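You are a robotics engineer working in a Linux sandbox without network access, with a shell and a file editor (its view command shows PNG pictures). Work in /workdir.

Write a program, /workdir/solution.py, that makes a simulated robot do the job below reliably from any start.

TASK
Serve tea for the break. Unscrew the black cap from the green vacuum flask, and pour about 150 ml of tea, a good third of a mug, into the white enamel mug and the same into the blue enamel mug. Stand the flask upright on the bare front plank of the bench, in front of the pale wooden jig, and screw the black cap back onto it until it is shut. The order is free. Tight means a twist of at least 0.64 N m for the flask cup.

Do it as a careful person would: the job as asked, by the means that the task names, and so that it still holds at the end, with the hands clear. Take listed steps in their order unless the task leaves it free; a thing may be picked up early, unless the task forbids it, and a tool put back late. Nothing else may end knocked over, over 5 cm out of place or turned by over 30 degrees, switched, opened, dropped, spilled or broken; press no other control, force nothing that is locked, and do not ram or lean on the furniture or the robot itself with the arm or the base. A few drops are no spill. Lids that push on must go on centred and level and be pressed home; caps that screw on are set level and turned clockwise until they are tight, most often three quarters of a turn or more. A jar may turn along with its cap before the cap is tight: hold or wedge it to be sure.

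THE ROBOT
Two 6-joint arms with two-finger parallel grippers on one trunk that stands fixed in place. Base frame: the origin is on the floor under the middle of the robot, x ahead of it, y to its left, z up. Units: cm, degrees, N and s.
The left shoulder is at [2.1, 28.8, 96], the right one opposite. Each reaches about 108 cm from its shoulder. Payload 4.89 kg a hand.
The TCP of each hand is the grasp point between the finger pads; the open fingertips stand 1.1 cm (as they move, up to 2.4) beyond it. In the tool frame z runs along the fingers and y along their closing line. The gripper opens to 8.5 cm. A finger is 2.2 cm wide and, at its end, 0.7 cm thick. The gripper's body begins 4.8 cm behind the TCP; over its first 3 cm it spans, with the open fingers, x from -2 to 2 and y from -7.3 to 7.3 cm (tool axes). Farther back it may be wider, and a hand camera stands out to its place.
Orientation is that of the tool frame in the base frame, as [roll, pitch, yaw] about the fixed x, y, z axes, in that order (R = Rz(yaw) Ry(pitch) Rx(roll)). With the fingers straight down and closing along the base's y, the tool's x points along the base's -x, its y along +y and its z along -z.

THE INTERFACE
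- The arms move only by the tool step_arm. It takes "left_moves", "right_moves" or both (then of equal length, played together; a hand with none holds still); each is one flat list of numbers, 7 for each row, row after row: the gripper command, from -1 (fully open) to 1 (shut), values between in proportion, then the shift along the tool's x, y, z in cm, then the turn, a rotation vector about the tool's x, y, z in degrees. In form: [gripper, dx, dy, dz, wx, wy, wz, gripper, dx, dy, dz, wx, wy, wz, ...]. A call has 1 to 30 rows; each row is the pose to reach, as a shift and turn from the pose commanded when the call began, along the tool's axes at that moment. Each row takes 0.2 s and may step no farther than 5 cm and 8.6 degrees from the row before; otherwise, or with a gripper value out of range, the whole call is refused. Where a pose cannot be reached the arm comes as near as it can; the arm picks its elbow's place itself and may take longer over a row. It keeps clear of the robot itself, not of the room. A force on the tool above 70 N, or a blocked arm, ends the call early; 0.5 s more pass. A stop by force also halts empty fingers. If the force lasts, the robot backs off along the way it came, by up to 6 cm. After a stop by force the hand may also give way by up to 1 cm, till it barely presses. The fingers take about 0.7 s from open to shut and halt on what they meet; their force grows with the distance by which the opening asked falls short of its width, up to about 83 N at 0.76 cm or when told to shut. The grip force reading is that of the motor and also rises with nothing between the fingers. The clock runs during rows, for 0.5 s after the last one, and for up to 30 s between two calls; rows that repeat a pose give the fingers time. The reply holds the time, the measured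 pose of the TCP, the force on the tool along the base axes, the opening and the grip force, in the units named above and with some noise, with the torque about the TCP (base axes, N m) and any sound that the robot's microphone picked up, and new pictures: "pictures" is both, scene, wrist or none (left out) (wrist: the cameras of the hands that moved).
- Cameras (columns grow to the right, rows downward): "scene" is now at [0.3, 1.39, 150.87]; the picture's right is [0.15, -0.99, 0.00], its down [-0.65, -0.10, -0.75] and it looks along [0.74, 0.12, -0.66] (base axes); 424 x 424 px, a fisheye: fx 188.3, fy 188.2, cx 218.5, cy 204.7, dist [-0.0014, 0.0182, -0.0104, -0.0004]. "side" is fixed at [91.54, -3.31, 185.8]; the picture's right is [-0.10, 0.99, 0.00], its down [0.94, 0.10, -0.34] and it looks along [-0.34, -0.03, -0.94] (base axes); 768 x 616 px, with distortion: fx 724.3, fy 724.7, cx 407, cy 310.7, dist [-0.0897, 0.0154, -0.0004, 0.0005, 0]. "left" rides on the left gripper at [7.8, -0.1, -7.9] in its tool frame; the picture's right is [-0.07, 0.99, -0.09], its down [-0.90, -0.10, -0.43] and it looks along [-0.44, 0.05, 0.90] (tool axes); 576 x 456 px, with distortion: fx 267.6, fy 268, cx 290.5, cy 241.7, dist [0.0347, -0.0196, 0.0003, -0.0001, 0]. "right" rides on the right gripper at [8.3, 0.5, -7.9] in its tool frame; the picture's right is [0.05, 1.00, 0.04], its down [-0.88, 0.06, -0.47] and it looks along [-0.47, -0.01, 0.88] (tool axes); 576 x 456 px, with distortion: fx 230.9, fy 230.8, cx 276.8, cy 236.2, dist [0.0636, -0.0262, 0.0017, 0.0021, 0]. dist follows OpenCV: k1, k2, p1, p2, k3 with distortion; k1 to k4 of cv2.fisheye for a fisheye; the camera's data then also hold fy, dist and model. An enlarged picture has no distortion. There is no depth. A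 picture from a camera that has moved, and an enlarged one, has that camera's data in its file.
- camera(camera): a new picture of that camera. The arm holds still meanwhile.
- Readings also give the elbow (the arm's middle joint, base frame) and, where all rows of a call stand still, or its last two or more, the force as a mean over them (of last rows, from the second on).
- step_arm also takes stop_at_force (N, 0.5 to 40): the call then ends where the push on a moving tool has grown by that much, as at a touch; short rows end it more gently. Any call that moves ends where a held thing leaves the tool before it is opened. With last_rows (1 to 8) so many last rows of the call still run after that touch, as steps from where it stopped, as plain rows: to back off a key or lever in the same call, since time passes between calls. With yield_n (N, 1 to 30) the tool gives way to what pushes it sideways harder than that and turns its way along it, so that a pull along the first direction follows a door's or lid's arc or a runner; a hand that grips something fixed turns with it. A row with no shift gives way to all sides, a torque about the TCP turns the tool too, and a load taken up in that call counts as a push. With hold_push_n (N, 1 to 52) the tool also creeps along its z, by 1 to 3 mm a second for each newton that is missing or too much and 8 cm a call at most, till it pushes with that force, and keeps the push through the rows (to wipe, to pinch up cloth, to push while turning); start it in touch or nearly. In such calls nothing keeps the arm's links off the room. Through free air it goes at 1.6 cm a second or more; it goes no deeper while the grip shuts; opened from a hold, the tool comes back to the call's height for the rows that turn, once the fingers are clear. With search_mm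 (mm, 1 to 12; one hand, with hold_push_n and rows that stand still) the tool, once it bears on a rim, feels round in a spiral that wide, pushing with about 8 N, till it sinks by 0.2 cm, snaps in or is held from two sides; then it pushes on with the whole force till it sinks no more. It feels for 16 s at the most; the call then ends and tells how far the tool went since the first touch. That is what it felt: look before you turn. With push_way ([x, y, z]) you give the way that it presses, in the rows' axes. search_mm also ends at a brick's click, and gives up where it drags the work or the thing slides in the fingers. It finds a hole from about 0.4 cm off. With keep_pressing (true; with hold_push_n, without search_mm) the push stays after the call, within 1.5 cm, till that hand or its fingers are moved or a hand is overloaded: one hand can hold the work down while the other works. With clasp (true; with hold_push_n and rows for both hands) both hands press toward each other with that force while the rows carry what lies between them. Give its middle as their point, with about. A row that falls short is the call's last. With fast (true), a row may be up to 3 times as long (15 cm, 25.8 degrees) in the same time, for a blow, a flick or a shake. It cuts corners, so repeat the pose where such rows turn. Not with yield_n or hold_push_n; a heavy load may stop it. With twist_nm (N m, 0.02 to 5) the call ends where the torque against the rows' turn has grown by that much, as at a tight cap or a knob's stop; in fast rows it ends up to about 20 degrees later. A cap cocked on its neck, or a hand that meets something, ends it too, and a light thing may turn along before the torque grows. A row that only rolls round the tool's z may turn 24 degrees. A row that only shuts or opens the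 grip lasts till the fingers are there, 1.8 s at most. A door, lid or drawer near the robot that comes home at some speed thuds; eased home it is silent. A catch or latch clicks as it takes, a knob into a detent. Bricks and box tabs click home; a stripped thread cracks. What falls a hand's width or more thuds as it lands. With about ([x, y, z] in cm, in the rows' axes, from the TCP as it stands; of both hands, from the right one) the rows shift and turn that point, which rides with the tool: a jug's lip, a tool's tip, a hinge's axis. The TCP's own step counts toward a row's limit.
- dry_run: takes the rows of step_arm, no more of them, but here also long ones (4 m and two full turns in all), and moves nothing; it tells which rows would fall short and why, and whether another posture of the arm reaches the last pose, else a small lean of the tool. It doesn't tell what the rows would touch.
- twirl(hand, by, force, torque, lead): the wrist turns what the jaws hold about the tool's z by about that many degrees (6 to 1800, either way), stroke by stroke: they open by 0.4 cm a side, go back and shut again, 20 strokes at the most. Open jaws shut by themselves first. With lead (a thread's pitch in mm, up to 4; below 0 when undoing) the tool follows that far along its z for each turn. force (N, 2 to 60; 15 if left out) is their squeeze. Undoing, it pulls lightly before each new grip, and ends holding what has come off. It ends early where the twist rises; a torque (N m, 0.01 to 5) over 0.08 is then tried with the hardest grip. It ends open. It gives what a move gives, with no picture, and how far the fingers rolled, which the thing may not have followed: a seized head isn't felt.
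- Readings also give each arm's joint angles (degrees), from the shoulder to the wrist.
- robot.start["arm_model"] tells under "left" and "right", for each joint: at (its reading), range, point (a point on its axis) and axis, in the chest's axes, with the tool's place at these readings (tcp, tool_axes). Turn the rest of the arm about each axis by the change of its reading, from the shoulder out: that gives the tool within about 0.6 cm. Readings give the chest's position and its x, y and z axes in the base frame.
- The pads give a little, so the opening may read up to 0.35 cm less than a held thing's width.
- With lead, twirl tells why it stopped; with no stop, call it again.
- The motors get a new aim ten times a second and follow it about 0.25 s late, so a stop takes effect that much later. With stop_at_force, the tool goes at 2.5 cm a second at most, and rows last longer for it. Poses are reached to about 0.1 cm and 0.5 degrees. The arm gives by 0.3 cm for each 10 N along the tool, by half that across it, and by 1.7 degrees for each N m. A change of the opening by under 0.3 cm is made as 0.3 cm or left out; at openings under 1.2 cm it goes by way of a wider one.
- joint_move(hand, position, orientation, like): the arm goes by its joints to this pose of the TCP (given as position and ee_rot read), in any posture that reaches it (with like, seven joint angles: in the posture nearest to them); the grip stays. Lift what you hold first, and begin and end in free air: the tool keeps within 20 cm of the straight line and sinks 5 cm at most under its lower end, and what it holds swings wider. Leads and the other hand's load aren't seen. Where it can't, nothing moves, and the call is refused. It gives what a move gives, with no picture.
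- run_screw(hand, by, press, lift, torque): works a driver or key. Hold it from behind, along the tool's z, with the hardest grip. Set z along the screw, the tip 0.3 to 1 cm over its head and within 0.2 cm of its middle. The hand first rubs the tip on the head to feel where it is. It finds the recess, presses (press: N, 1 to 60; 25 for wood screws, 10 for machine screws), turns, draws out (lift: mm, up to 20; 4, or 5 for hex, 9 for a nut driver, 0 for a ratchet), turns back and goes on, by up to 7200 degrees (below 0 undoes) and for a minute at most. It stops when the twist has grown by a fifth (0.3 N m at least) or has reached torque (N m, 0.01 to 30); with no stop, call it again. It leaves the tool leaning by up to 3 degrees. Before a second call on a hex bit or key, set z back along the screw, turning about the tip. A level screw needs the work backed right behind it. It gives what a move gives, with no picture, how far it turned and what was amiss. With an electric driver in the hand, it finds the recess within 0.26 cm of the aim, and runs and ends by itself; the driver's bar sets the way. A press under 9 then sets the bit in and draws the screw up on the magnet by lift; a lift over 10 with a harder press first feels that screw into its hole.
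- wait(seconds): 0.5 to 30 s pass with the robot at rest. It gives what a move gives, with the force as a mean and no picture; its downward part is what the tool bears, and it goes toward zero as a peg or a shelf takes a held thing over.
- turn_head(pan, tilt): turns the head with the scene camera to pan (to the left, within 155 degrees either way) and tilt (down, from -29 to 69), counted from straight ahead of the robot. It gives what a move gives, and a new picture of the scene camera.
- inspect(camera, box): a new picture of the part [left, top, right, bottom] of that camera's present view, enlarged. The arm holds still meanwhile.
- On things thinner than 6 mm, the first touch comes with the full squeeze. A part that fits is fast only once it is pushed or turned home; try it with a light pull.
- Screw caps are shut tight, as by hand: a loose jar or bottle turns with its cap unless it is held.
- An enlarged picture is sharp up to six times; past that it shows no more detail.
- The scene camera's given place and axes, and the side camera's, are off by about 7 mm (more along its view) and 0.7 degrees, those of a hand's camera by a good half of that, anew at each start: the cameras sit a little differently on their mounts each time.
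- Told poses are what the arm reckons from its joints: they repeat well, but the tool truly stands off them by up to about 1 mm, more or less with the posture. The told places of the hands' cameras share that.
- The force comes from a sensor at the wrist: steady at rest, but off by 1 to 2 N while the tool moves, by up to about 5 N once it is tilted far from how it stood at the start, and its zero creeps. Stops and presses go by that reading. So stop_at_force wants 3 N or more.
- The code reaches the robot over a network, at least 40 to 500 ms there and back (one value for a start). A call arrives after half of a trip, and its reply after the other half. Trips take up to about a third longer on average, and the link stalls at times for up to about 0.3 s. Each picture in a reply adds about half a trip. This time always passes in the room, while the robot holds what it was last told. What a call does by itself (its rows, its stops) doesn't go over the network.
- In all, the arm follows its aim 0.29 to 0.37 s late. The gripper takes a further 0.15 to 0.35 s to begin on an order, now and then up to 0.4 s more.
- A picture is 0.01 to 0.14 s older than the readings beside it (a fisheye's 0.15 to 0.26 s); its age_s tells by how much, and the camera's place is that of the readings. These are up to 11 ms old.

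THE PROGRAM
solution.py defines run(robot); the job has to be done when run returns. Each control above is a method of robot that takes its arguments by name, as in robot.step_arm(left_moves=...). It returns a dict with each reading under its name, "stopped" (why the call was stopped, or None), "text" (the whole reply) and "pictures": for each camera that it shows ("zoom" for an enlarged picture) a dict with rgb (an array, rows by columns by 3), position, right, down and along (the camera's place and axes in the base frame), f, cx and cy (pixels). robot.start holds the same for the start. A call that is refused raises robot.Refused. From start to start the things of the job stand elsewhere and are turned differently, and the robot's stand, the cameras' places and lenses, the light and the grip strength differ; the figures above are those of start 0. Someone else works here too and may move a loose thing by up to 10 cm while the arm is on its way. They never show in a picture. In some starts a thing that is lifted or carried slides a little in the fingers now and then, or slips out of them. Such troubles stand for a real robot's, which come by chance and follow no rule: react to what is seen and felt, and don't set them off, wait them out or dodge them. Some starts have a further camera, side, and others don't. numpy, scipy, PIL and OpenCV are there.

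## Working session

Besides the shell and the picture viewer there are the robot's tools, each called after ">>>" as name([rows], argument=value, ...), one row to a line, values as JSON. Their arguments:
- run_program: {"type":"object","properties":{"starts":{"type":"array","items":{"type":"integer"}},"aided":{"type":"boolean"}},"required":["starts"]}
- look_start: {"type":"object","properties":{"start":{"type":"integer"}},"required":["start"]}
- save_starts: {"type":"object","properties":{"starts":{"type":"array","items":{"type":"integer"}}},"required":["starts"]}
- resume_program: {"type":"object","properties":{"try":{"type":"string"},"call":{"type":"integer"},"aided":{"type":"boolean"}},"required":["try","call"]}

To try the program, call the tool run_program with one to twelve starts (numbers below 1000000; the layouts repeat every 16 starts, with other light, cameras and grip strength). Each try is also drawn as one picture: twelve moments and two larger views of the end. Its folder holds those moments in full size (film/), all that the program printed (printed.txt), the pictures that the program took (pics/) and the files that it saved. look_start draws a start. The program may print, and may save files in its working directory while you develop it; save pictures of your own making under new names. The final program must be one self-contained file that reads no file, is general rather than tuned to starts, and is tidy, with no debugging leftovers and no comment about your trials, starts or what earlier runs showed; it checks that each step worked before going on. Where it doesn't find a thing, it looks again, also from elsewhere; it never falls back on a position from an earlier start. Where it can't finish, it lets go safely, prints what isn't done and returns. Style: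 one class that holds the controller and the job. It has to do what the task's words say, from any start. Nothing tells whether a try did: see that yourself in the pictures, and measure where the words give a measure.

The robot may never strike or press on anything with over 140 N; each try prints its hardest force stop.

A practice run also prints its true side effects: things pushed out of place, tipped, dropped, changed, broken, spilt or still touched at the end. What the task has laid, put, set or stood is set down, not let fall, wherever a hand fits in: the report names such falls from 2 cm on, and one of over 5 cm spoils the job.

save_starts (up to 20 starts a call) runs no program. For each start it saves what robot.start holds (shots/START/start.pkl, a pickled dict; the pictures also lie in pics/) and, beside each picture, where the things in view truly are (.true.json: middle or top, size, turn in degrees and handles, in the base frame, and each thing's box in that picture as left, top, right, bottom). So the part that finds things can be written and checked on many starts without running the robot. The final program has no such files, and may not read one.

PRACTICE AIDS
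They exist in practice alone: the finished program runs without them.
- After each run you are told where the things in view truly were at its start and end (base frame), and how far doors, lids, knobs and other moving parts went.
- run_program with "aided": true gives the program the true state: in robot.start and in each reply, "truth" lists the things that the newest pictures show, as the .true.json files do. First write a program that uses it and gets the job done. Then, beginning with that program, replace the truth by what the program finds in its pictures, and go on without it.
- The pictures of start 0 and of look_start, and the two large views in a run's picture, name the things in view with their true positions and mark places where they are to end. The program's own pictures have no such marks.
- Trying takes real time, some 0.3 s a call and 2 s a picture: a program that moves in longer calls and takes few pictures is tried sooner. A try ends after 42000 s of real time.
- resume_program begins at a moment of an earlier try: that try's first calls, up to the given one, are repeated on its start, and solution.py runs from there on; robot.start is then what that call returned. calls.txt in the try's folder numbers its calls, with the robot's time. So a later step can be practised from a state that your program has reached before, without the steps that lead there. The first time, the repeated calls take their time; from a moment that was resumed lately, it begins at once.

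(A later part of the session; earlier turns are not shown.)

```bash
cd /workdir; sed -n 1,520p solution.py
```

```text
"""Serve tea: open the vacuum flask, pour two mugs, cap the flask and stand it on the plank.

One hand, the holder, grips the flask from the side and pours; the other, the capper, works
the cap from above. Units are cm, degrees, N, N m, s and ml. Poses are 4 x 4 matrices in the
base frame; a flask's pose has its origin in the middle of the foot and z along its axis.
"""
import math

import cv2
import numpy as np
from numpy.linalg import inv, norm
from scipy import ndimage
from scipy.optimize import least_squares
from scipy.spatial import ConvexHull
from scipy.spatial.transform import Rotation

AHEAD, LEFT, UP = np.eye(3)
SIDE = {"left": 1, "right": -1}
OTHER = {"left": "right", "right": "left"}
NEAREST = 0.3                               # the least depth at which a camera is taken to see

# The arm: the wrist's sideways offset and links, and the stretch with bent and straight elbow.
WRIST_OFFSET, WRIST_LINK, TOOL_LENGTH = 13.4, 10.0, 24.2
EASY_STRETCH, FULL_STRETCH = 79.3, 81.5
GRIPPER = np.array([(a * x, b * y, z) for x, y, z in ((1.3, 5.3, 2.2), (2.2, 7.5, -3), (3, 7.5, -6))
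                    for a in (-1, 1) for b in (-1, 1)])

# The flask's parts as (height, radius) rings about its axis, and the mug.
BODY = [(1.35, 3.74), (18.95, 3.8), (19.25, 3.65)]
NECK = [(15.0, 2.73), (25.3, 2.73)]
CAP = [(19.9, 3.73), (26.5, 3.73)]
LIP_HEIGHT, LIP_RADIUS = NECK[1]
FOOT_RADIUS = 3.8
MUG_HEIGHT, MUG_DEPTH, RIM_RADIUS, WALL_RADIUS = 8.0, 7.6, 4.3, 4.05

# The bench: the front plank, the depths of its bare middle and of the jig's posts, and their span.
PLANK_THICKNESS, BARE_DEPTH, JIG_DEPTH, JIG_SPAN = 2.8, 12.0, 35.0, 64

# The loose cap and the hollow of its mouth, as rings about its middle.
CAP_HALF = 3.3
LOOSE_CAP = [(-CAP_HALF, 3.6), (2.8, 3.25), (CAP_HALF, 2.8)]
CAP_MOUTH = [(-CAP_HALF, 2.85)]

# The tea that stays in the flask when it is held at each tilt for a few seconds.
TILTS = (66, 81.8, 83.9, 86.5, 87.8, 89.3, 91.4, 94.2, 98, 108)
KEPT = (620, 350, 296, 214, 166, 125, 72, 25, 9, 0)

# How the job is done.
SERVING, ENOUGH, UNSEEN, AMPLE = 150.0, 135.0, 25.0, 440.0
TIGHT, LEAD, STROKE = 0.64, 0.3, 232.0
GRIP_HEIGHT, GRIP_PITCH = 13.0, 5.0
CAP_GRIP_HEIGHT, CAP_LIFT, CAP_TURN = 23.0, 9.5, 290.0
HOVER, MUG_ROOM, LEAST_ROOM, PARK_HEIGHT = 1.6, 14.0, 11.5, 130.0
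LOOK_TILT, LOOK_TURN, DRY_TILT = 25.0, 30.0, TILTS[0]


# ---------------------------------------------------------------- geometry

def heading(angle):
    return np.array([math.cos(math.radians(angle)), math.sin(math.radians(angle)), 0.0])


def bearing(vector):
    return math.degrees(math.atan2(vector[1], vector[0]))


def circle(count):
    return np.array([heading(360 * k / count) for k in range(count)])


def shift(vector):
    pose = np.eye(4)
    pose[:3, 3] = vector
    return pose


def turn(axis, angle):
    pose = np.eye(4)
    pose[:3, :3] = Rotation.from_rotvec(np.radians(angle) * axis).as_matrix()
    return pose


def place(pose):
    return pose[:3, 3]


def carried(pose, points):
    """Points of a thing in the base frame, when the thing is in this pose."""
    return points @ pose[:3, :3].T + place(pose)


def lathe(rings):
    return np.concatenate([circle(36) * radius + UP * height for height, radius in rings])


def rotvec(pose):
    return np.degrees(Rotation.from_matrix(pose[:3, :3]).as_rotvec())


def pointing(pitch):
    """A tool whose fingers point ahead and down by pitch, with its camera on top."""
    return turn(LEFT, 90 + pitch) @ turn(UP, 180)


def over(point, height, angle=180, pitch=90):
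    """A tool at this height over a point, pointing down by pitch, with its camera toward angle."""
    return shift(point + UP * height) @ turn(UP, angle) @ pointing(pitch)


def around(point, reach, step):
    """A level grid of points about this one."""
    steps = np.arange(-reach, reach + step / 2, step)
    return point + [(x, y, 0) for x in steps for y in steps]


def apart(point, start, end=None):
    """Level distance of a point from another one, or from a stretch."""
    offset = (point - start)[:2]
    if end is not None:
        way = (end - start)[:2]
        offset = offset - way * np.clip(offset @ way / (way @ way + 1e-9), 0, 1)
    return float(norm(offset))


def displacement(flask, other):
    """How far two poses of the flask differ, at the grip or at the lip."""
    return max(norm((flask - other) @ [0, 0, height, 1]) for height in (GRIP_HEIGHT, LIP_HEIGHT))


def eased(steps):
    """Shares of a way that start and end softly and never grow by over 1 / steps."""
    count = max(1, math.ceil(steps * math.pi / 2))
    return (1 - np.cos(np.linspace(0, math.pi, count + 1)[1:])) / 2


def glide(*poses, stride=4.0):
    """Small steps along the straight ways from each of these poses to the next."""
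    legs = [(start, place(end) - place(start), rotvec(inv(start) @ end))
            for start, end in zip(poses, poses[1:])]
    lengths = [max(norm(way) / stride, norm(twist) / 7.5, 1e-3) for _, way, twist in legs]
    ends, path = np.cumsum(lengths), []
    for done in eased(ends[-1]) * ends[-1]:
        leg = np.searchsorted(ends, done - 1e-6)
        (start, way, twist), share = legs[leg], 1 - (ends[leg] - done) / lengths[leg]
        path.append(shift(way * share) @ start @ turn(twist, share))
    return path


def crowding(room):
    """The cost of having only this much room to the middle of a mug."""
    return max(0, MUG_ROOM + 2 - room) + 20 * max(0, MUG_ROOM - 1 - room)


def brimming(tea):
    """The tilt at which the flask keeps just this much tea."""
    return np.interp(tea, KEPT[::-1], TILTS[::-1])


def pour_pose(mug, toward, tilt):
    """The flask tilted toward a mug: its foot skims the bench and its lip ends over the middle.

    While nearly upright it is also turned about its axis, so that the holder's camera sees the mug.
    """
    cos, sin = heading(tilt)[:2]
    height = max(MUG_HEIGHT + 1.5 + 5 * max(cos, 0),
                 HOVER + LIP_HEIGHT * cos + (FOOT_RADIUS - LIP_RADIUS) * sin)
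    distance = np.interp(tilt, [0, LOOK_TILT, 60], [MUG_ROOM + 0.5, 21, 23])
    short = max(0.3, distance - LIP_HEIGHT * sin - LIP_RADIUS * cos)
    look = LOOK_TURN * np.interp(tilt, [LOOK_TILT, DRY_TILT], [1, 0])
    return (shift(mug) @ turn(UP, toward) @ shift([-short, 0, height]) @ turn(LEFT, tilt)
            @ shift([-LIP_RADIUS, 0, -LIP_HEIGHT]) @ turn(UP, -np.sign(toward) * (90 - look)))


# ---------------------------------------------------------------- vision

def camera_axes(picture):
    return np.array([picture["right"], picture["down"], picture["along"]])


def project(picture, points):
    seen = (points - picture["position"]) @ camera_axes(picture).T
    x, y = (seen[..., k] / np.maximum(seen[..., 2], NEAREST) for k in (0, 1))
    k = picture.get("dist")
    if picture.get("model") == "fisheye":
        radius = np.hypot(x, y) + 1e-9
        angle = np.arctan(radius)
        scale = angle * np.polyval([*k[3::-1], 1], angle ** 2) / radius
        x, y = x * scale, y * scale
    elif k is not None:
        # The lens model only holds within the picture; it is carried on straight beyond.
        beyond = np.maximum(1, np.hypot(x, y) / 1.6)
        x, y = x / beyond, y / beyond
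        square = x * x + y * y
        scale = np.polyval([k[4], k[1], k[0], 1], square)
        x, y = (beyond * (x * scale + 2 * k[2] * x * y + k[3] * (square + 2 * x * x)),
                beyond * (y * scale + 2 * k[3] * x * y + k[2] * (square + 2 * y * y)))
    return np.stack([picture["f"] * x + picture["cx"],
                     picture.get("fy", picture["f"]) * y + picture["cy"]], -1)


def unproject(picture, pixels):
    """Pixels as points on the camera's undistorted plane at distance 1."""
    lens = np.array([[picture["f"], 0, picture["cx"]],
                     [0, picture.get("fy", picture["f"]), picture["cy"]], [0, 0, 1.0]])
    model = cv2.fisheye if picture.get("model") == "fisheye" else cv2
    dist = np.asarray(picture.get("dist", np.zeros(5)), float)
    return model.undistortPoints(np.ascontiguousarray(pixels[:, None]), lens, dist)[:, 0]


def sample(image, pixels):
    """The image at a grid of pixels; not a number outside it."""
    pixels = np.clip(pixels, -9, 9999).astype(np.float32)
    return cv2.remap(image.astype(np.float32), pixels[..., 0], pixels[..., 1], cv2.INTER_LINEAR,
                     borderValue=(math.nan,) * 3)


def shade(picture, points):
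    """Log brightness at a grid of points in the room; neither tea nor blue enamel counts as black."""
    brightness = np.maximum(picture["rgb"][..., 0], 0.7 * picture["rgb"][..., 2])
    return np.log(sample(brightness, project(picture, points)) + 12)


def greenness(rgb):
    return (rgb[..., 1] - np.maximum(rgb[..., 0], rgb[..., 2])) / (rgb[..., 1] + 10)


def green_outline(picture):
    """The sharp parts of the largest green patch's outline, on the camera's plane, or None."""
    rgb = cv2.GaussianBlur(picture["rgb"].astype(np.float32), (0, 0), 0.8)
    cast = rgb[greenness(rgb) < 0.1].mean(0)
    green = greenness(rgb * cast.mean() / cast)
    labels, count = ndimage.label(ndimage.binary_opening(green > 0.2, iterations=2))
    sizes = np.bincount(labels.ravel())[1:]
    if not count or sizes.max() < 150:
        return None
    core = labels == sizes.argmax() + 1
    patches = ndimage.binary_opening(green > 0.35 * np.median(green[core]), iterations=2)
    labels = ndimage.label(cv2.morphologyEx(np.uint8(patches), cv2.MORPH_CLOSE, np.ones((5, 5))))[0]
    patch = np.uint8(labels == np.bincount(labels[core]).argmax())
    contours = cv2.findContours(patch, cv2.RETR_EXTERNAL, cv2.CHAIN_APPROX_NONE)[0]
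    pixels = max(contours, key=len)[:, 0].astype(float)
    outward = ndimage.gaussian_filter1d(pixels, 4, axis=0, order=1, mode="wrap")[:, ::-1] * [-1, 1]
    outward /= norm(outward, axis=1, keepdims=True) + 1e-9
    steps = np.arange(-1.5, 2.5 + 0.012 * math.sqrt(patch.sum()), 0.25)
    colours = sample(rgb, pixels[:, None] + steps[:, None] * outward[:, None])
    jumps = norm(colours[:, 4:] - colours[:, :-4], axis=2)
    sharp = jumps.max(1) > 0.3 * np.percentile(np.nan_to_num(jumps.max(1)), 80)
    pixels = (pixels + steps[2 + jumps.argmax(1), None] * outward)[sharp]
    return unproject(picture, pixels[::1 + len(pixels) // 300]) if len(pixels) > 30 else None


def outline_gaps(picture, outline, flask, capped, body=BODY):
    """Pixels by which an outline lies outside the flask's green."""
    def outside(rings):
        seen = (carried(flask, lathe(rings)) - picture["position"]) @ camera_axes(picture).T
        sides = ConvexHull(seen[:, :2] / np.maximum(seen[:, 2:], NEAREST)).equations
        return (outline @ sides[:, :2].T + sides[:, 2]).max(1) * picture["f"]

    gaps = np.minimum(outside(body), outside(NECK))
    return np.maximum(gaps, -outside(CAP)) if capped else gaps


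def robust_fit(gaps, guess, tolerance):
    """The values near guess that close most of the gaps, and the share of gaps that they close."""
    change = np.zeros(len(guess))
    for scale in (3 * tolerance, tolerance / 2):
        change = least_squares(lambda change: gaps(guess + change), change,
                               loss="cauchy", f_scale=scale, max_nfev=20).x
    return guess + change, np.mean(np.abs(gaps(guess + change)) < tolerance)


def find_flask(picture, capped, *guesses):
    """The foot of the flask where it stands upright in the picture, or None."""
    outline = green_outline(picture)
    if outline is None:
        return None
    rays = np.c_[outline, np.ones(len(outline))] @ camera_axes(picture)
    right, left = np.percentile([bearing(ray) for ray in rays], [5, 95])
    distance = BODY[0][1] / heading((left - right) / 2)[1]
    slope = np.max(rays[:, 2] / norm(rays[:, :2], axis=1))
    top = picture["position"] + distance * (heading((left + right) / 2) + slope * UP)
    fits = [robust_fit(lambda foot: outline_gaps(picture, outline, shift(foot), capped), guess, 2)
            for guess in (top - UP * (BODY[2][0] if capped else LIP_HEIGHT), *guesses)]
    foot, share = max(fits, key=lambda fit: fit[1])
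    return foot if share > 0.45 else None


def find_held_flask(picture, tool, capped):
    """The pose of a flask between the pads, where it may have slid and swivelled, or None."""
    def seated(values):
        x, y, height, swivel = values
        return (tool @ inv(pointing(GRIP_PITCH)) @ shift([x, y, 0]) @ turn(LEFT, swivel)
                @ shift(-UP * height))

    def gaps(values):
        footless = [(-30, BODY[0][1]), *BODY[1:]]
        return outline_gaps(picture, outline, seated(values), capped, footless)

    outline = green_outline(picture)
    if outline is None:
        return None
    for swivels, count, needed in (([0], 1, 0.6), (range(-32, 33, 4), 6, 0.42)):
        guesses = [(0, 0, height, swivel) for height in np.arange(10, 20, 0.5) for swivel in swivels]
        guesses.sort(key=lambda guess: np.log1p(gaps(guess) ** 2 / 25).sum())
        fits = [least_squares(gaps, guess, loss="cauchy", max_nfev=25) for guess in guesses[:count]]
        # Shadows and fingers may cut into the green, but nothing adds to it.
        fit = max(fits, key=lambda fit: np.sum(np.abs(fit.fun) < 2) - np.sum(fit.fun > 2))
        if np.mean(np.abs(fit.fun) < 2) > needed:
            return seated(fit.x)
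    return None


def without(picture, *solids):
    """The picture with these solids, each given by its corners, blanked out."""
    rgb = picture["rgb"].astype(np.float32)
    for corners in solids:
        pixels = project(picture, corners).astype(np.int32)
        cv2.fillConvexPoly(rgb, cv2.convexHull(pixels), (math.nan,) * 3)
    return {**picture, "rgb": rgb}


def find_rims(picture, middle, reach):
    """Scores and middles of mug rims (dark rings, white within) around middle, the best first.

    The farther from middle a rim lies, the more of it has to be in view.
    """
    cell, border = 0.15, 34
    x, y = np.mgrid[-reach - 5:reach + 5:cell, -reach - 5:reach + 5:cell]
    points = middle + np.stack([x, y, 0 * x], -1)
    top, size = shade(picture, points), len(x) - 2 * border

    def beside(offset):
        row, column = border + np.round(offset[:2] / cell).astype(int)
        return top[row:row + size, column:column + size]

    votes = []
    for way in circle(40):
        ring = np.minimum(beside(way * (RIM_RADIUS - 0.08)), beside(way * (RIM_RADIUS + 0.08)))
        inner, outer = (np.clip((beside(way * radius) - ring) / 0.35, -0.3, 1)
                        for radius in (RIM_RADIUS - 0.45, RIM_RADIUS + 0.45))
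        votes.append(0.6 * inner + 0.4 * outer)
    needed = np.interp(np.hypot(x, y)[border:-border, border:-border], [1, 2, 3], [6, 8, 28])
    score = np.nansum(votes, 0) / np.maximum(np.isfinite(votes).sum(0), needed)
    peaks = np.argwhere((score == ndimage.maximum_filter(score, 140)) & (score > 0.42))
    return sorted(((score[i, j], points[i + border, j + border]) for i, j in peaks), key=lambda p: -p[0])


def fit_rim(picture, middle):
    """The exact middle of a rim that lies near the given one."""
    ways, radii = circle(90), RIM_RADIUS + np.arange(-0.8, 0.81, 0.05)
    rays = ndimage.gaussian_filter1d(shade(picture, middle + ways[:, None] * radii[:, None]), 1.2)
    darkness = np.nan_to_num(np.minimum(rays[:, :-12], rays[:, 12:]) - rays[:, 6:-6])
    ring = (ways * radii[6 + darkness.argmax(1), None])[darkness.max(1) > 0.12, :2]

    def gaps(values):
        return np.r_[norm(ring - values[:2], axis=1) - RIM_RADIUS - values[2], values[2]]

    values = robust_fit(gaps, np.zeros(3), 0.1)[0]
    return middle + [values[0], values[1], 0]


def tea_volume(picture, rim):
    """The tea in a mug, from where its far wall turns from white to brown; 0 if none shows."""
    away = bearing(rim - picture["position"])
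    ways, depths = np.array([heading(away + a) for a in range(-30, 31, 2)]), np.arange(0.3, 7.6, 0.05)
    points = rim + ways[:, None] * WALL_RADIUS - depths[:, None] * UP
    sights = picture["position"] - points
    crossings = points + sights * (depths / sights[..., 2])[..., None]
    wall = sample(picture["rgb"], project(picture, points))
    wall[norm(crossings - rim, axis=2) > WALL_RADIUS] = math.nan
    wall = ndimage.gaussian_filter1d(wall, 1, axis=1)
    brown = (wall[..., 0] - wall[..., 2]) / (wall[..., 0] + wall[..., 2] + 10)
    levels = []
    for browning, blue in zip(np.nan_to_num(brown[:, 10:] - brown[:, :-10]), wall[..., 2]):
        if browning.max() > 0.12:
            drop = np.nan_to_num(blue[3:-7] - blue[7:-3]) * (browning > browning.max() / 2)
            levels.append(MUG_DEPTH - depths[5 + drop.argmax()])
    return math.pi * WALL_RADIUS ** 2 * np.median(levels) if len(levels) > 8 else 0.0


def find_front_edge(picture, foot):
    """A point on the front edge of the plank on which foot stands, and the way inward from it.

    It is the line where dark turns to light, with no turn back to dark between it and the foot.
    """
    depth, along = np.mgrid[-28:-1:0.25, -45:45:1.0]
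    underside = foot - UP * PLANK_THICKNESS
    options = []
    for angle in np.arange(-20, 20.1, 0.5):
        strip = shade(picture, underside + depth[..., None] * heading(angle)
                      + along[..., None] * heading(angle + 90))
        jumps = np.nan_to_num(np.clip(strip[4:] - strip[:-4], -1, 1)).mean(1)
        scores = jumps + np.minimum.accumulate(np.minimum(jumps, 0)[::-1])[::-1]
        options.append((scores.max(), angle, depth[2 + scores.argmax(), 0]))
    score, angle, offset = max(options)
    return (foot + offset * heading(angle), heading(angle)) if score > 0.3 else None


def find_jig(picture, edge, inward):
    """The point of the front edge that lies before the jig's middle, or None.

    The jig's two posts show as plain bands across the stripes of the laths that it holds.
    """
    along = np.cross(UP, inward)
    height, offset = np.mgrid[3:18:0.5, -70:70:0.5][..., None]
    wall = shade(picture, edge + JIG_DEPTH * inward + offset * along + height * UP)
    stripes = np.nan_to_num(np.abs(np.diff(wall, axis=0)), nan=1).clip(0, 0.15).mean(0)
    pairs = (stripes[2 * JIG_SPAN:] + stripes[:-2 * JIG_SPAN]) / 2
    if pairs.min() > 0.6 * np.median(stripes):
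        return None
    return edge + (offset[0, pairs.argmin()] + JIG_SPAN / 2) * along


def spokes(picture, points):
    """For each point, 40 ways out from it across the line of sight."""
    sights = points - picture["position"]
    across = np.cross(sights, picture["down"])
    axes = np.stack([across, np.cross(sights, across)], -2)
    return circle(40)[:, :2] @ (axes / norm(axes, axis=-1, keepdims=True))


def contrast(picture, middles, inner, outer):
    """For each middle, the share of its inner points that are clearly darker than its outer ones."""
    jumps = shade(picture, middles[:, None] + outer) - shade(picture, middles[:, None] + inner)
    return np.nan_to_num(np.clip(jumps / 0.4, -0.3, 1)).mean(1)


def fit_cap(picture, middle):
    """Score and pose of a loose cap that stands on either end, or lies, near middle."""
    ways, sight, middles = spokes(picture, middle), middle - picture["position"], around(middle, 2, 0.25)
    shapes = [(np.eye(4), LOOSE_CAP), (turn(LEFT, 180), CAP_MOUTH)]
    shapes += [(shift(UP * 0.3) @ turn(heading(angle), 90), LOOSE_CAP) for angle in range(0, 360, 8)]
    fits = []
    for pose, rings in shapes:
        points = carried(pose, lathe(rings))
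        seen = points @ ways[[0, 10]].T / (1 + points @ sight / (sight @ sight))[:, None]
        sides = ConvexHull(seen).equations
        outline = ways / (circle(40)[:, :2] @ sides[:, :2].T / -sides[:, 2]).max(1)[:, None]
        scores = contrast(picture, middles, 0.93 * outline, 1.07 * outline)
        fits.append((scores.max(), shift(middles[scores.argmax()]) @ pose))
    return max(fits, key=lambda fit: fit[0])


def find_cap(picture, spots):
    """Score and pose of the dark patch that is most like the cap, at one of these spots."""
    ways = spokes(picture, spots)
    darkness = sum(contrast(picture, spots, radius * ways, 5.2 * ways) for radius in (1.5, 3.2))
    fits = []
    for _ in range(4):
        darkest = spots[darkness.argmax()]
        darkness[norm(spots - darkest, axis=1) <= 3] = 0
        fits.append(fit_cap(picture, darkest))
    return max(fits, key=lambda fit: fit[0])


# ---------------------------------------------------------------- controller and job

class TeaServer:
    def __init__(self, robot):
        self.robot = robot
        self.now = robot.start
        self.grip = {"left": -1, "right": -1}
        chest = np.array(self.now["chest axes"]).T
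        self.bases = {hand: self.now["chest position"] + chest @ self.now["arm_model"][hand]["point"][0]
                      for hand in SIDE}
        self.holder = self.capper = None
        self.camera_error = None            # of the holder's camera, in its tool's axes
        self.foot = None                    # where the flask last stood
        self.mugs = {}                      # the middles of their feet, under "left" and "right"
        self.edge = self.inward = None      # the plank's front edge
        self.jig = None                     # the point of that edge before the jig's middle
        self.hold = None                    # the holder's pose in the frame of the held flask
        self.secure = False                 # whether the flask is held just as it was gripped
        self.leaning = None                 # pour_pose's arguments while the flask is tilted
        self.tea = AMPLE                    # the most that the flask is taken to hold
        self.capped = True                  # whether the cap is on the neck
        self.rest = None                    # the cap's place on the plank during the pouring
        self.resting = False                # whether the capper holds it there

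    # ------------------------------------------------------------ arms

    def call(self, control, **arguments):
        self.now = getattr(self.robot, control)(**arguments)
        return self.now["stopped"]

    def tool(self, hand):
        pose = shift(self.now[f"{hand}_position"])
        pose[:3, :3] = Rotation.from_euler("xyz", self.now[f"{hand}_ee_rot"], degrees=True).as_matrix()
        return pose

    def follow(self, hand, poses, **options):
        """Take the tool through the poses; returns why it stopped early, if it did."""
        start = self.tool(hand)
        for first in range(0, len(poses), 30):
            part = poses[first:first + 30]
            rows = [[self.grip[hand], *place(step), *rotvec(step)] for step in inv(start) @ part]
            if self.call("step_arm", **{f"{hand}_moves": np.ravel(rows).tolist()}, **options):
                return self.now["stopped"]
            start = part[-1]
        return None

    def move(self, hand, *poses, stride=4.0):
        """Go through these poses in free air, and make sure of being at the last."""
        for route in (poses, poses[-1:], poses[-1:]):
            stopped = self.follow(hand, glide(self.tool(hand), *route, stride=stride))
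            if stopped:
                raise RuntimeError(f"the {hand} hand was stopped: {stopped}")
            if norm(place(self.tool(hand)) - place(poses[-1])) < 0.5:
                return
        raise RuntimeError(f"the {hand} hand cannot reach its aim")

    def probe(self, hand, way, stride=0.5, force=4):
        """Go this way gently; tells whether something stopped the hand."""
        shares = np.linspace(0, 1, math.ceil(norm(way) / stride) + 1)[1:]
        poses = [shift(way * share) @ self.tool(hand) for share in shares]
        return bool(self.follow(hand, poses, stop_at_force=force))

    def lower(self, hand, drop):
        """Sink by about this much, the last bit very gently; tells whether something bore the hand."""
        return self.probe(hand, -UP * max(0, drop - 0.5)) or self.probe(hand, -UP * 2.2, 0.15)
```

```bash
cd /workdir; cmp dev/tea.py solution.py && echo same; sed -n 520,900p solution.py
```

```text
same
        return self.probe(hand, -UP * max(0, drop - 0.5)) or self.probe(hand, -UP * 2.2, 0.15)

    def set_grip(self, hand, grip):
        self.grip[hand] = grip
        self.follow(hand, [self.tool(hand)])

    def park(self, hand):
        """Open a hand that points down, and raise it out of the way and of the head's view."""
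        if self.grip[hand] > -1:
            self.set_grip(hand, -1)
        home, start = over(np.array([45, 35 * SIDE[hand], 0]), PARK_HEIGHT), self.tool(hand)
        if norm(place(home) - place(start)) > 1:
            self.move(hand, shift(UP * max(0, PARK_HEIGHT - 21 - start[2, 3])) @ start, home)

    def grips(self, hand):
        """Whether the shut fingers have something as wide as the flask or its cap between them."""
        return 6.2 < self.now[f"{hand}_opening"] < 8.0

    def strain(self, hand, pose):
        """A cost that is 0 while elbow and wrist are well bent in this pose, and grows as they straighten."""
        fingers = pose[:3, 2]
        wrist = place(pose) - TOOL_LENGTH * fingers - self.bases[hand]
        swing = math.degrees(math.asin(WRIST_OFFSET / max(WRIST_OFFSET, norm(wrist[:2]))))
        across = heading(bearing(wrist) + SIDE[hand] * swing + 90)
        link = np.cross(fingers, across) * (1 if hand == self.holder else -1)
        bend = norm(link) + 1e-9
        stretch = norm(np.cross(wrist + WRIST_LINK * link / bend, across))
        if stretch > FULL_STRETCH:
            return math.inf
        return (max(0, stretch - EASY_STRETCH) / 0.4) ** 2 + (max(0, 0.6 - bend) / 0.09) ** 2

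    # ------------------------------------------------------------ looking

    def zoom(self, scene, point, half):
        """An enlarged part of the scene picture."""
        u, v = np.clip(project(scene, point), half, len(scene["rgb"]) - half)
        box = [int(u - half), int(v - half), int(u + half), int(v + half)]
        return self.robot.inspect(camera="scene", box=box)["pictures"]["zoom"]

    def survey(self):
        """Find the flask, the plank's edge, the jig and both mugs with the head's camera."""
        for pan, tilt in ((0, 38), (15, 45), (-15, 30)):
            self.call("turn_head", pan=pan, tilt=tilt)
            scene = self.now["pictures"]["scene"]
            wide = self.zoom(scene, np.add(scene["position"], scene["along"]), 120)
            foot = find_flask(wide, self.capped)
            if foot is not None:
                foot = find_flask(self.zoom(scene, foot + UP * GRIP_HEIGHT, 36), self.capped)
            edge = None if foot is None else find_front_edge(wide, foot)
            if edge is None:
                continue
            self.foot, (self.edge, self.inward) = foot, edge
            if self.jig is None:
                self.jig = find_jig(wide, *edge)
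            rims, mugs = [], []
            for y in (-48, -16, 16, 48):
                middle = self.on_plank(14, y) + UP * MUG_HEIGHT
                rims += find_rims(self.zoom(scene, middle, 45), middle, 18)
            for score, rim in sorted(rims, key=lambda found: -found[0]):
                if score > 0.58 and self.depth(rim) > 0 and all(apart(rim, mug) > 11 for mug in mugs):
                    mugs.append(rim - UP * MUG_HEIGHT)
            if len(mugs) >= 2 and self.jig is not None:
                self.mugs = dict(zip(("right", "left"), sorted(mugs[:2], key=lambda mug: mug[1])))
                return
        raise RuntimeError("the flask, the jig and the two mugs are not all to be seen")

    def snapshot(self):
        """A new picture of the holder's camera, with its place corrected."""
        picture = dict(self.robot.camera(camera=self.holder)["pictures"][self.holder])
        error = np.zeros(3) if self.camera_error is None else self.camera_error
        picture["position"] = picture["position"] + self.tool(self.holder)[:3, :3] @ error
        return picture

    def past_flask(self, picture):
        """What the holder's camera sees beside the gripper and the flask."""
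        flask = shift(self.foot) if self.hold is None else self.flask()
        parts = (BODY, CAP if self.capped else NECK)
        return without(picture, carried(self.tool(self.holder), GRIPPER),
                       *(carried(flask, lathe(rings) * 1.02) for rings in parts))

    def watch_mugs(self, picture):
        """Renew the places of the mugs that this picture shows from near by; returns their names.

        Tea dulls a rim's score, so less is asked of one that lies where it is expected.
        """
        picture, seen = self.past_flask(picture), []
        for name, mug in self.mugs.items():
            if apart(mug, picture["position"]) < 36 and self.camera_error is not None:
                rims = [rim for score, rim in find_rims(picture, mug + UP * MUG_HEIGHT, 12)
                        if score > np.interp(apart(rim, mug), [1, 4], [0.5, 0.66])
                        and apart(rim, mug) < apart(rim, self.mugs[OTHER[name]])]
                if rims:
                    self.mugs[name] = fit_rim(picture, rims[0]) - UP * MUG_HEIGHT
                    seen.append(name)
        return seen

    def sight_flask(self):
        """Renew the place of the standing flask by the holder's camera; returns by how much."""
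        picture = self.snapshot()
        foot = find_flask(picture, self.capped, self.foot)
        if foot is None:
            return math.inf
        change, self.foot = apart(foot, self.foot), foot
        for point in (self.edge, *self.mugs.values()):
            point[2] = foot[2]
        self.watch_mugs(picture)
        return change

    def calibrate(self):
        """Learn how the holder's camera sits, from where it sees the flask with the hand swung."""
        axes, feet = [], []
        for swing, roll in ((-18, 20), (0, -20), (18, 20), (0, 0)):
            self.move(self.holder, self.facing(self.foot) @ turn(UP, swing)
                      @ shift([-7.5, 0, GRIP_HEIGHT + 2]) @ pointing(GRIP_PITCH) @ turn(UP, roll))
            axes.append(np.c_[np.eye(3), -self.tool(self.holder)[:3, :3]])
            feet.append(find_flask(self.snapshot(), self.capped, self.foot))
            if feet[-1] is None or apart(feet[-1], self.foot) > 1.5:
                return
        values, scatter = np.linalg.lstsq(np.vstack(axes), np.hstack(feet), rcond=None)[:2]
        if scatter[0] < 0.2:
            self.camera_error = values[3:]

    def check_hold(self):
        """See how the flask sits in the fingers, and note it if it has slid; returns the picture."""
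        picture = self.snapshot()
        seen = find_held_flask(picture, self.tool(self.holder), self.capped)
        if not self.grips(self.holder):
            self.release_flask()
            raise RuntimeError("the flask has slipped out of the fingers")
        if seen is not None and displacement(seen, self.flask()) > 0.6:
            self.hold, self.secure = inv(seen) @ self.tool(self.holder), False
        return picture

    # ------------------------------------------------------------ planning

    def flask(self):
        return self.tool(self.holder) @ inv(self.hold)

    def tilt(self):
        return math.degrees(math.acos(min(1, self.flask()[2, 2])))

    def depth(self, point):
        """How far a point lies behind the plank's front edge."""
        return (point - self.edge) @ self.inward

    def on_plank(self, depth, y):
        along = np.cross(UP, self.inward)
        point = self.edge + depth * self.inward
        return point + along * (y - point[1]) / along[1]

    def outward(self, point):
        """How far a point lies beyond the mugs, on the capper's side."""
        return SIDE[self.capper] * (point - self.mugs[self.capper])[1]

    def room(self, start, end=None):
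        return min(apart(mug, start, end) for mug in self.mugs.values())

    def facing(self, foot):
        """An upright flask with its x along the way that the holder's fingers best point."""
        return shift(foot) @ turn(UP, 0.8 * bearing(foot - self.bases[self.holder]))

    def holder_strain(self, flask):
        hold = shift(UP * GRIP_HEIGHT) @ pointing(GRIP_PITCH) if self.hold is None else self.hold
        return self.strain(self.holder, flask @ hold)

    def passes_mugs(self, start, end):
        """Whether the flask can skim the bench from start to end without nearing a mug."""
        return all(apart(mug, start, end) > min(MUG_ROOM - 1, apart(mug, start) - 0.3)
                   for mug in self.mugs.values())

    def best_spot(self, cost):
        """The least cost of the places on and just before the plank, and that place."""
        spots = [self.on_plank(depth, y) for depth in range(-6, 15) for y in range(-76, 77, 2)]
        return min(((cost(spot), spot) for spot in spots), key=lambda option: option[0])

    def flask_spot(self, start, purpose):
        """Cost and place to bring the flask to; purpose gives what a place costs for the next step."""
        def cost(spot):
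            if self.room(spot) < LEAST_ROOM:
                return math.inf
            return (purpose(spot) + self.holder_strain(self.facing(spot))
                    + max(0, 10 - self.depth(spot)) ** 2 / 5 + crowding(self.room(spot))
                    + 0.05 * apart(spot, start) + (0 if self.passes_mugs(start, spot) else 20))

        return self.best_spot(cost)

    def for_standing(self, spot):
        return 0 if self.depth(spot) > 7.5 else math.inf

    def for_leaving(self, spot):
        return self.for_standing(spot) + 0.8 * apart(spot, self.jig + BARE_DEPTH * self.inward)

    def for_capping(self, spot):
        if self.outward(spot) > -3:
            return math.inf
        return self.strain(self.capper, over(spot, CAP_GRIP_HEIGHT + CAP_LIFT))

    def cap_spot(self):
        """Cost and place to rest the cap: on the capper's side, out of the pouring's way."""
        def cost(spot):
            if self.depth(spot) < 6 or self.outward(spot) < 21:
                return math.inf
            return (self.strain(self.capper, over(spot, 26)) + abs(13 - self.depth(spot))
                    + 0.1 * abs(self.outward(spot) - 24))

        return self.best_spot(cost)

    def pour_way(self, name, start):
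        """Cost and heading in which to tilt the flask, from between the mugs, toward this one."""
        mug, other = self.mugs[name], self.mugs[OTHER[name]]

        def cost(toward):
            poses = [pour_pose(mug, toward, tilt) for tilt in (0, LOOK_TILT, 35, 45, 55, DRY_TILT, 100)]
            stand, tail = place(poses[0]), place(poses[-1])
            hand = (mug + tail) / 2
            room = min(apart(other, stand, tail), apart(other, hand, hand - 30 * poses[-1][:3, 0]) + 1)
            if room < LEAST_ROOM or self.depth(tail) > 26:
                return math.inf
            askew = bearing(poses[1][:3, 0]) - bearing(self.facing(stand)[:3, 0])
            return (max(0, 6 - self.depth(stand)) + crowding(room) + (askew / 30) ** 2
                    + max(map(self.holder_strain, poses)) + (0 if self.passes_mugs(start, stand) else 20))

        return min((cost(toward), toward) for toward in SIDE[name] * np.arange(30, 151, 3))

    @staticmethod
    def chosen(option, what):
        cost, choice = option
        if cost == math.inf:
            raise RuntimeError(f"there is no reachable {what}")
        return choice

    def choose_hands(self):
        """Give the flask to the hand for which capping and both pours come easier."""
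        costs = {}
        for self.holder, self.capper in OTHER.items():
            cost, spot = self.flask_spot(self.foot, self.for_capping)
            costs[self.holder] = (cost + self.cap_spot()[0]
                                  + sum(self.pour_way(name, spot)[0] for name in self.mugs))
        self.holder = self.chosen(min((cost, hand) for hand, cost in costs.items()), "way to do the job")
        self.capper = OTHER[self.holder]

    # ------------------------------------------------------------ the flask

    def take_flask(self):
        """Near the standing flask in steps, looking at each, and grip it."""
        steps = (18, 7.5, 0)
        step = 0
        for _ in range(16):
            grasp = shift([-steps[step], 0, GRIP_HEIGHT + steps[step] / 6]) @ pointing(GRIP_PITCH)
            self.move(self.holder, self.facing(self.foot) @ grasp, stride=1.5 if step == 2 else 4)
            change = self.sight_flask()
            if step == 1 and change < 2 and self.camera_error is None:
                self.calibrate()
            elif change > (4, 2, 0.7)[step]:
                self.move(self.holder, self.tool(self.holder) @ shift(UP * (steps[step] - steps[0])))
                step = 0
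                if change == math.inf:
                    self.look_around()
            elif step < 2:
                step += 1
            else:
                self.set_grip(self.holder, 1)
                if self.grips(self.holder):
                    foot = place(inv(self.tool(self.holder)) @ shift(self.foot)) * [1, 0, 1]
                    self.hold, self.secure = pointing(GRIP_PITCH) @ shift(-foot), True
                    return
                self.set_grip(self.holder, -1)
                step = 0
        raise RuntimeError("the flask could not be gripped")

    def look_around(self):
        """Take the empty holder out of the head's view and find everything anew."""
        self.move(self.holder, shift(UP * 10) @ self.tool(self.holder))
        self.move(self.holder, shift([52, 55 * SIDE[self.holder], self.foot[2] + 25]) @ pointing(GRIP_PITCH))
        self.survey()

    def guide(self, flasks):
        """Take the flask through these poses, then look; returns the picture."""
        stopped = self.follow(self.holder, [flask @ self.hold for flask in flasks])
        if stopped or displacement(self.flask(), flasks[-1]) > 1:
            self.secure = False
        return self.check_hold()

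    def carry(self, goal):
        """Carry the upright flask just above the bench, or over the mugs where they are in the way."""
        start = self.flask()
        height = HOVER if self.passes_mugs(place(start), place(goal)) else MUG_HEIGHT + 3
        lifted, arrived = (shift(UP * (self.foot[2] + height - pose[2, 3])) @ pose for pose in (start, goal))
        if start[2, 3] < lifted[2, 3] - 0.5:
            self.guide(glide(start, lifted, stride=height / 3))
        if self.flask()[2, 3] > lifted[2, 3] - 0.6:
            self.watch_mugs(self.guide(glide(self.flask(), arrived, stride=3)))

    def lean(self, mug, toward, tilt, pause=0):
        """Tilt the flask along its pouring path, after so many rows; returns the picture from there."""
        before = self.tilt()
        self.leaning = (mug, toward) if tilt else None
        path = glide(self.flask(), pour_pose(mug, toward, before), stride=1.5)
        path += [pour_pose(mug, toward, before + (tilt - before) * share)
                 for share in (*[0] * pause, *eased(abs(tilt - before) / 6))]
        return self.guide(path)

    def bring(self, purpose):
        """Right the flask and carry it to the best place for a purpose; returns that place."""
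        if self.leaning:
            self.lean(*self.leaning, 0)
        spot = self.chosen(self.flask_spot(place(self.flask()), purpose), "place for the flask")
        self.carry(self.facing(spot))
        return spot

    def set_down(self):
        """Lower the flask; tells whether it stands upright on the bench.

        Where nothing bears it, the plank is taken to begin farther in.
        """
        borne = self.lower(self.holder, self.flask()[2, 3] - self.foot[2])
        self.check_hold()
        if not borne and self.flask()[2, 3] < self.foot[2] - 1:
            self.edge += self.inward * max(0, self.depth(place(self.flask())) + FOOT_RADIUS)
        return borne and self.tilt() < 4 and self.flask()[2, 3] < self.foot[2] + 1.3

    def release_flask(self):
        self.foot = np.r_[place(self.tool(self.holder))[:2], self.foot[2]]
        self.hold, self.leaning, self.secure = None, None, False
        self.set_grip(self.holder, -1)
        self.move(self.holder, self.tool(self.holder) @ shift(UP * -14), stride=2)

    def stand_flask(self):
        """Stand the flask on the plank, let go and draw back."""
        for _ in range(8):
            if self.leaning:
                self.lean(*self.leaning, 0)
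            elif self.tilt() > 4 or self.depth(place(self.flask())) < FOOT_RADIUS:
                self.bring(self.for_standing)
            elif self.set_down():
                self.release_flask()
                return
        raise RuntimeError("the flask could not be stood on the plank")

    def secure_flask(self):
        """Grip the flask anew, unless it is well held."""
        if not self.secure:
            if self.hold is not None:
                self.stand_flask()
            self.take_flask()

    def present(self):
        """Hold the flask upright where the capper reaches it."""
        for _ in range(6):
            self.secure_flask()
            self.bring(self.for_capping)
            self.set_down()
            if self.secure:
                return
        raise RuntimeError("the flask keeps slipping")

    # ------------------------------------------------------------ the cap

    def cap_middle(self):
        """Where the capper grips the cap while that is on the held flask."""
        return place(self.flask() @ shift(UP * CAP_GRIP_HEIGHT))

    def cap_way(self):
        """The corners of the cap's way, from over the neck and past a mug to over its place of rest."""
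        middle = self.cap_middle()
        way = heading(bearing(self.rest - middle))
        corners = ((middle, CAP_LIFT), (middle + 11 * way, CAP_LIFT), (self.rest - 3 * way, 16),
                   (self.rest, CAP_HALF + 5))
        return [over(point, height, CAP_TURN) for point, height in corners]

    def uncap(self):
        """Get the cap, from the flask or from where it has dropped, and rest it on the plank."""
        self.resting = False
        if self.capped or not self.grips(self.capper):
            self.park(self.capper)
            self.present()
            self.rest = self.chosen(self.cap_spot(), "place for the cap")
            self.capped = self.capped or self.sees_cap()
        if self.capped:
            self.unscrew()
        if self.grips(self.capper):
```

```bash
cd /workdir; sed -n 900,1229p solution.py
```

```text
        if self.grips(self.capper):
            self.rest_cap()
        else:
            self.fetch_cap()
        self.resting = True

    def sees_cap(self):
        """Whether the cap hides the neck of the held flask."""
        picture = self.snapshot()
        neck = carried(self.flask(), lathe([(21, 1), (22, 1)]))
        return np.median(greenness(sample(picture["rgb"], project(picture, neck[None])))) < 0.1

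    def unscrew(self):
        """Turn the cap stroke by stroke, until it follows a pull."""
        middle, angle = self.cap_middle(), bearing(-self.flask()[:3, 0])
        self.move(self.capper, over(middle - AHEAD * 10, 16, angle), over(middle, 6, angle))
        if self.probe(self.capper, -UP * 6, force=8):
            raise RuntimeError("the fingers do not go over the cap")
        for twist in (3, 1, 1, 1, 2, 2, 2):
            self.set_grip(self.capper, 1)
            turned = over(self.cap_middle(), 0.3, CAP_TURN)
            self.follow(self.capper, glide(self.tool(self.capper), turned), twist_nm=twist)
            self.probe(self.capper, UP * 3, 0.2, force=12)
            if self.tool(self.capper)[2, 3] > self.cap_middle()[2] + 2.7 and self.grips(self.capper):
                self.capped = False
                return
            self.set_grip(self.capper, -1)
            self.move(self.capper, over(self.cap_middle(), 0.15, CAP_TURN - 160))
        raise RuntimeError("the cap does not come off")

    def rest_cap(self):
        """Take the held cap from the neck, stand it on the plank, and grip it anew if it has slid."""
        self.move(self.capper, *self.cap_way())
        self.lower(self.capper, 5.2)
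        slid = self.tool(self.capper)[2, 3] - self.rest[2] - CAP_HALF
        if slid > 0.3:
            self.set_grip(self.capper, -1)
            if not self.probe(self.capper, -UP * slid, force=8):
                self.set_grip(self.capper, 1)
        if not self.grips(self.capper):
            raise RuntimeError("the cap has slipped out of the fingers")

    def seat_cap(self):
        """Bring the cap over the neck and slide it down to the thread; tells whether it got there."""
        way = self.cap_way()
        self.move(self.capper, *way[::-1])
        self.move(self.capper, way[0])
        self.lower(self.capper, CAP_LIFT - 0.5)
        for width in (5, 10, None):
            if not self.grips(self.capper):
                raise RuntimeError("the cap has slipped out of the fingers")
            if self.tool(self.capper)[2, 3] < self.cap_middle()[2] + 4:
                return True
            if width:
                self.follow(self.capper, [self.tool(self.capper)] * 3, hold_push_n=8, search_mm=width)
        return False

    def screw(self, angle, step, torque):
        """Turn the gripped cap down its thread; tells whether this torque stopped it."""
        stroke = [self.tool(self.capper) @ shift(UP * LEAD * turned / 360) @ turn(UP, turned)
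                  for turned in np.arange(angle, 0, -step)[::-1]]
        return bool(self.follow(self.capper, stroke, twist_nm=torque))

    def wind_back(self):
        """Open the capper and roll it back to where a stroke begins."""
        self.set_grip(self.capper, -1)
        start = self.tool(self.capper)
        angles = np.linspace(0, (CAP_TURN + 10 - bearing(start[:3, 0])) % 360 - 10, 13)[1:]
        self.follow(self.capper, [start @ turn(UP, -angle) for angle in angles])

    def twist(self):
        return self.now[f"{self.capper}_ft_torque"][2]

    def tighten(self):
        """Let the cap settle, run it down its thread, and twist it until the wrist feels it tight."""
        self.set_grip(self.capper, -1)
        self.capped = True
        self.move(self.capper, over(self.cap_middle(), 0.3, CAP_TURN), stride=1)
        self.set_grip(self.capper, 1)
        if self.screw(STROKE, 8, TIGHT / 2):
            raise RuntimeError("the cap does not run on its thread")
        for _ in range(4):
            self.wind_back()
            idle = self.twist()
            self.set_grip(self.capper, 1)
            if self.screw(STROKE, 2, TIGHT / 2):
                for margin in np.linspace(1.5, 1.2, 16):
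                    self.screw(1, 0.5, 2 * TIGHT)
                    if self.twist() - idle > margin * TIGHT:
                        print(f"The cap is tight at {self.twist() - idle:.2f} N m.")
                        return
        raise RuntimeError("the cap does not come tight")

    def recap(self):
        """Set the cap level on the neck and screw it tight."""
        if not (self.resting and self.grips(self.capper)):
            self.uncap()
        self.present()
        self.resting = False
        if not self.seat_cap():
            self.rest_cap()
            self.set_grip(self.capper, -1)
            raise RuntimeError("the cap does not go over the neck")
        self.tighten()

    # ------------------------------------------------------------ a dropped cap

    def arm_heading(self, point):
        """The heading of the capper's arm over a point; its wrist cannot turn the camera past it."""
        return bearing(point - self.bases[self.capper]) + 9 * SIDE[self.capper]

    def make_way(self, point):
        """Move the flask, if it stands near this point or near the capper's way to it."""
        start, base = place(self.flask()), self.bases[self.capper]
        if apart(start, point, base) < 19:
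            self.bring(lambda spot: 4 * max(0, 23 - apart(spot, point, base))
                       + 10 * max(0, 10 - apart(point, start, spot)))
            self.set_down()

    def peer_at(self, point, reach):
        """Look down on a point with the capper's camera; score and pose of a cap within reach of it."""
        views = [over(point, 0, self.arm_heading(point) + 180, pitch) @ shift(-UP * 32 / heading(pitch)[1])
                 for pitch in range(105, 146, 10)]
        self.move(self.capper, min(views, key=lambda view: self.strain(self.capper, view)))
        picture = self.robot.camera(camera=self.capper)["pictures"][self.capper]
        picture = without(self.past_flask(picture), carried(self.tool(self.capper), GRIPPER))
        spots = [spot for spot in around(point, reach, 1) if self.room(spot) > 6.5]
        return find_cap(picture, np.array(spots))

    def spot_cap(self):
        """Search the bench for the cap, and at last behind the flask; returns the cap's pose."""
        for offset in (0, 24, 48, -24, None):
            y = self.flask()[1, 3] if offset is None else self.rest[1] + offset * SIDE[self.holder]
            point = self.on_plank(18, y) + UP * CAP_HALF
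            if offset is None:
                self.make_way(point)
            for reach, needed in ((18, 0.64), (4, 0.7)):
                score, cap = self.peer_at(point, reach)
                if score < needed:
                    break
                point = place(cap)
                self.make_way(point)
            else:
                return cap
        raise LookupError("the cap is nowhere on the bench")

    def cap_grasp(self, cap):
        """Cost, and grip height, angle and pitch with which to pick up the loose cap."""
        middle, axis = place(cap), cap[:3, 2]

        def option(angle, pitch):
            by_its_ends = abs(heading(angle + 90) @ axis) > 0.5
            grasp = over(middle, 2.2 * by_its_ends, angle, pitch)
            room = min(self.room(point) + max(0, point[2] - self.rest[2] - MUG_HEIGHT)
                       for point in carried(grasp, GRIPPER))
            return (self.strain(self.capper, grasp) + (90 - pitch) / 10 + 5 * by_its_ends
                    + max(0, 8 - room) ** 2 + abs(angle - 200) / 200, (2.2 * by_its_ends, angle, pitch))

        angles = bearing(axis) + np.arange(-270, 541, 15 if abs(axis[2]) > 0.5 else 90)
        return min(option(angle, pitch) for angle in angles for pitch in (90, 70, 50)
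                   if 12 < angle - self.arm_heading(middle) < 348)

    def pick_cap(self, grasp):
        """Go for the cap, a little to the side if a finger meets it; tells whether it is gripped."""
        for aside in (0, 0.8, -0.8):
            self.move(self.capper, grasp @ shift([0, aside, -10]))
            if not self.probe(self.capper, grasp[:3, 2] * 10, force=8):
                self.set_grip(self.capper, 1)
                break
        return self.grips(self.capper)

    def put_cap(self, start, end):
        """Set the cap on its place of rest; start and end are the hand's height, angle and pitch."""
        source, goal = place(self.tool(self.capper)), self.rest + UP * (CAP_HALF + end[0])
        lift = 2.5 if self.room(source, goal) > MUG_ROOM else MUG_HEIGHT + 2
        corners = zip(np.linspace(source, goal, 4), np.linspace(start[1:], end[1:], 4))
        self.move(self.capper, *(over(point, lift, *turned) for point, turned in corners), stride=3)
        self.lower(self.capper, lift)

    def fetch_cap(self):
        """Bring the cap to its place of rest, tip it over till it stands on its mouth, and grip it."""
        away = self.arm_heading(self.rest) + 180 - 150 * SIDE[self.capper]
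        for _ in range(8):
            cap = self.spot_cap()
            middle, axis = place(cap), cap[:3, 2]
            if axis[2] < 0.5 and apart(middle, self.rest) < 6 and abs(heading(away + 90) @ axis) < 0.2:
                start, end = (0, away, 32), (1.5, away, 100)
            else:
                start = height, angle, pitch = self.chosen(self.cap_grasp(cap), "grip on the cap")
                if pitch < 90:
                    angle += self.arm_heading(self.rest) - self.arm_heading(middle)
                elif abs(axis[2]) < 0.5:
                    angle = (angle + away - bearing(-axis)) % 360
                else:
                    angle = CAP_TURN - 90
                end = (height, angle, pitch)
            if self.pick_cap(over(middle, *start)):
                self.put_cap(start, end)
                if axis[2] > 0.5 and end[2] == 90 and self.grips(self.capper):
                    # A second grip across the first one centres the cap in the hand.
                    self.set_grip(self.capper, -1)
                    self.move(self.capper, over(self.rest, CAP_HALF, CAP_TURN))
                    self.set_grip(self.capper, 1)
                    return
            self.set_grip(self.capper, -1)
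            self.move(self.capper, self.tool(self.capper) @ shift(-UP * 10), stride=2)
        raise LookupError("no grip on the cap holds")

    # ------------------------------------------------------------ pouring

    def near_mug(self, name):
        """Carry the flask toward where it starts to lean; a long way is halted for a look."""
        start = place(self.flask())
        toward = self.chosen(self.pour_way(name, start), f"way to pour into the {name} mug")
        leaning = (self.mugs[name], toward)
        stand = pour_pose(*leaning, 0)
        distance = apart(start, place(stand))
        halt = 9 / distance if distance > 14 else 0
        self.carry(shift((start - place(stand)) * halt) @ stand)
        if self.secure and not halt:
            self.leaning = leaning

    def face_mug(self, name):
        """Lean the flask to where the holder's camera looks into the mug; returns that picture."""
        for _ in range(16):
            self.secure_flask()
            mug = self.mugs[name]
            if not self.leaning:
                self.near_mug(name)
            elif apart(mug, self.leaning[0]) > 2.5:
                self.lean(*self.leaning, 0)
            else:
                picture = self.lean(mug, self.leaning[1], LOOK_TILT)
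                if self.secure and name not in self.watch_mugs(picture):
                    self.stand_flask()
                    self.look_around()
                elif self.secure and apart(self.mugs[name], mug) < 1.5:
                    return self.past_flask(picture)
        raise RuntimeError(f"the flask could not be brought to the {name} mug")

    def dose(self, keep):
        """Tilt slowly to where the flask keeps this much, let the rest run out, and tilt back."""
        tilts = np.linspace(self.tilt(), brimming(keep), 29)[1:]
        stopped = self.follow(self.holder, [pour_pose(*self.leaning, tilt) @ self.hold for tilt in tilts])
        if stopped:
            self.secure = False
        else:
            self.tea = keep
        self.lean(*self.leaning, DRY_TILT, pause=0 if stopped else 15)

    def serve(self, name, reserve):
        """Pour into a mug, and top it up until its level is seen to be right.

        The first dose is too small unless the flask is amply filled; after it, its content is known.
        """
        least = 0.0
        for _ in range(8):
            picture = self.face_mug(name)
            volume = max(tea_volume(picture, self.mugs[name] + UP * MUG_HEIGHT), least)
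            if volume > ENOUGH:
                print(f"The {name} mug holds about {volume:.0f} ml.")
                return
            if self.tea <= reserve:
                break
            self.lean(self.mugs[name], self.leaning[1], brimming(self.tea) - 3)
            if self.secure:
                self.dose(max(self.tea - (SERVING - volume), reserve))
                least = UNSEEN
        raise RuntimeError(f"the {name} mug shows only {volume:.0f} ml")

    # ------------------------------------------------------------ the job

    def prepare(self):
        """Look over the bench and bring the holder before the flask."""
        for hand in SIDE:
            self.park(hand)
        self.survey()
        self.choose_hands()
        ready = self.foot + [min(-21, 55 - self.foot[0]), 10 * SIDE[self.holder], 24]
        self.call("joint_move", hand=self.holder, position=ready.tolist(),
                  orientation=[180, GRIP_PITCH - 90, 0], like=[10, 20, 0, 110, 40, -80, 0])

    def free_capper(self):
        """Let go of the cap, on the flask or else on the plank, and raise that hand."""
        if not (self.capped or self.resting) and self.grips(self.capper):
            self.rest_cap()
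        self.park(self.capper)

    def leave_flask(self):
        """Stand the flask on the plank before the jig, and see that it stands there."""
        for _ in range(4):
            if self.hold is None:
                self.take_flask()
            spot = self.bring(self.for_leaving)
            self.stand_flask()
            if self.sight_flask() < math.inf and apart(self.foot, spot) < 3:
                return
        raise RuntimeError("the flask is not seen standing before the jig")

    def attempt(self, step, *arguments):
        """Take a step, anew after any trouble but a vain search or a knock; tells if it was done."""
        for _ in range(4):
            try:
                step(*arguments)
                return True
            except (RuntimeError, LookupError, ValueError, self.robot.Refused) as error:
                print(f"Trouble: {error}.")
                self.call("wait", seconds=0.5)
                if isinstance(error, LookupError) or "passed its limit" in str(error):
                    break
        return False

    def run(self):
        done = dict.fromkeys(("uncapping", "left mug", "right mug", "capping", "standing the flask"))
        if self.attempt(self.prepare):
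            if not self.attempt(self.uncap):
                self.attempt(self.free_capper)
            if not self.capped:
                done["uncapping"] = True
                for name, reserve in ((self.holder, SERVING), (self.capper, 0)):
                    done[f"{name} mug"] = self.attempt(self.serve, name, reserve)
                done["capping"] = self.resting and self.attempt(self.recap)
            self.attempt(self.free_capper)
            done["standing the flask"] = self.attempt(self.leave_flask)
        missing = [part for part in done if not done[part]]
        print(f"Not done: {', '.join(missing)}." if missing else "Tea is served.")


def run(robot):
    TeaServer(robot).run()
```

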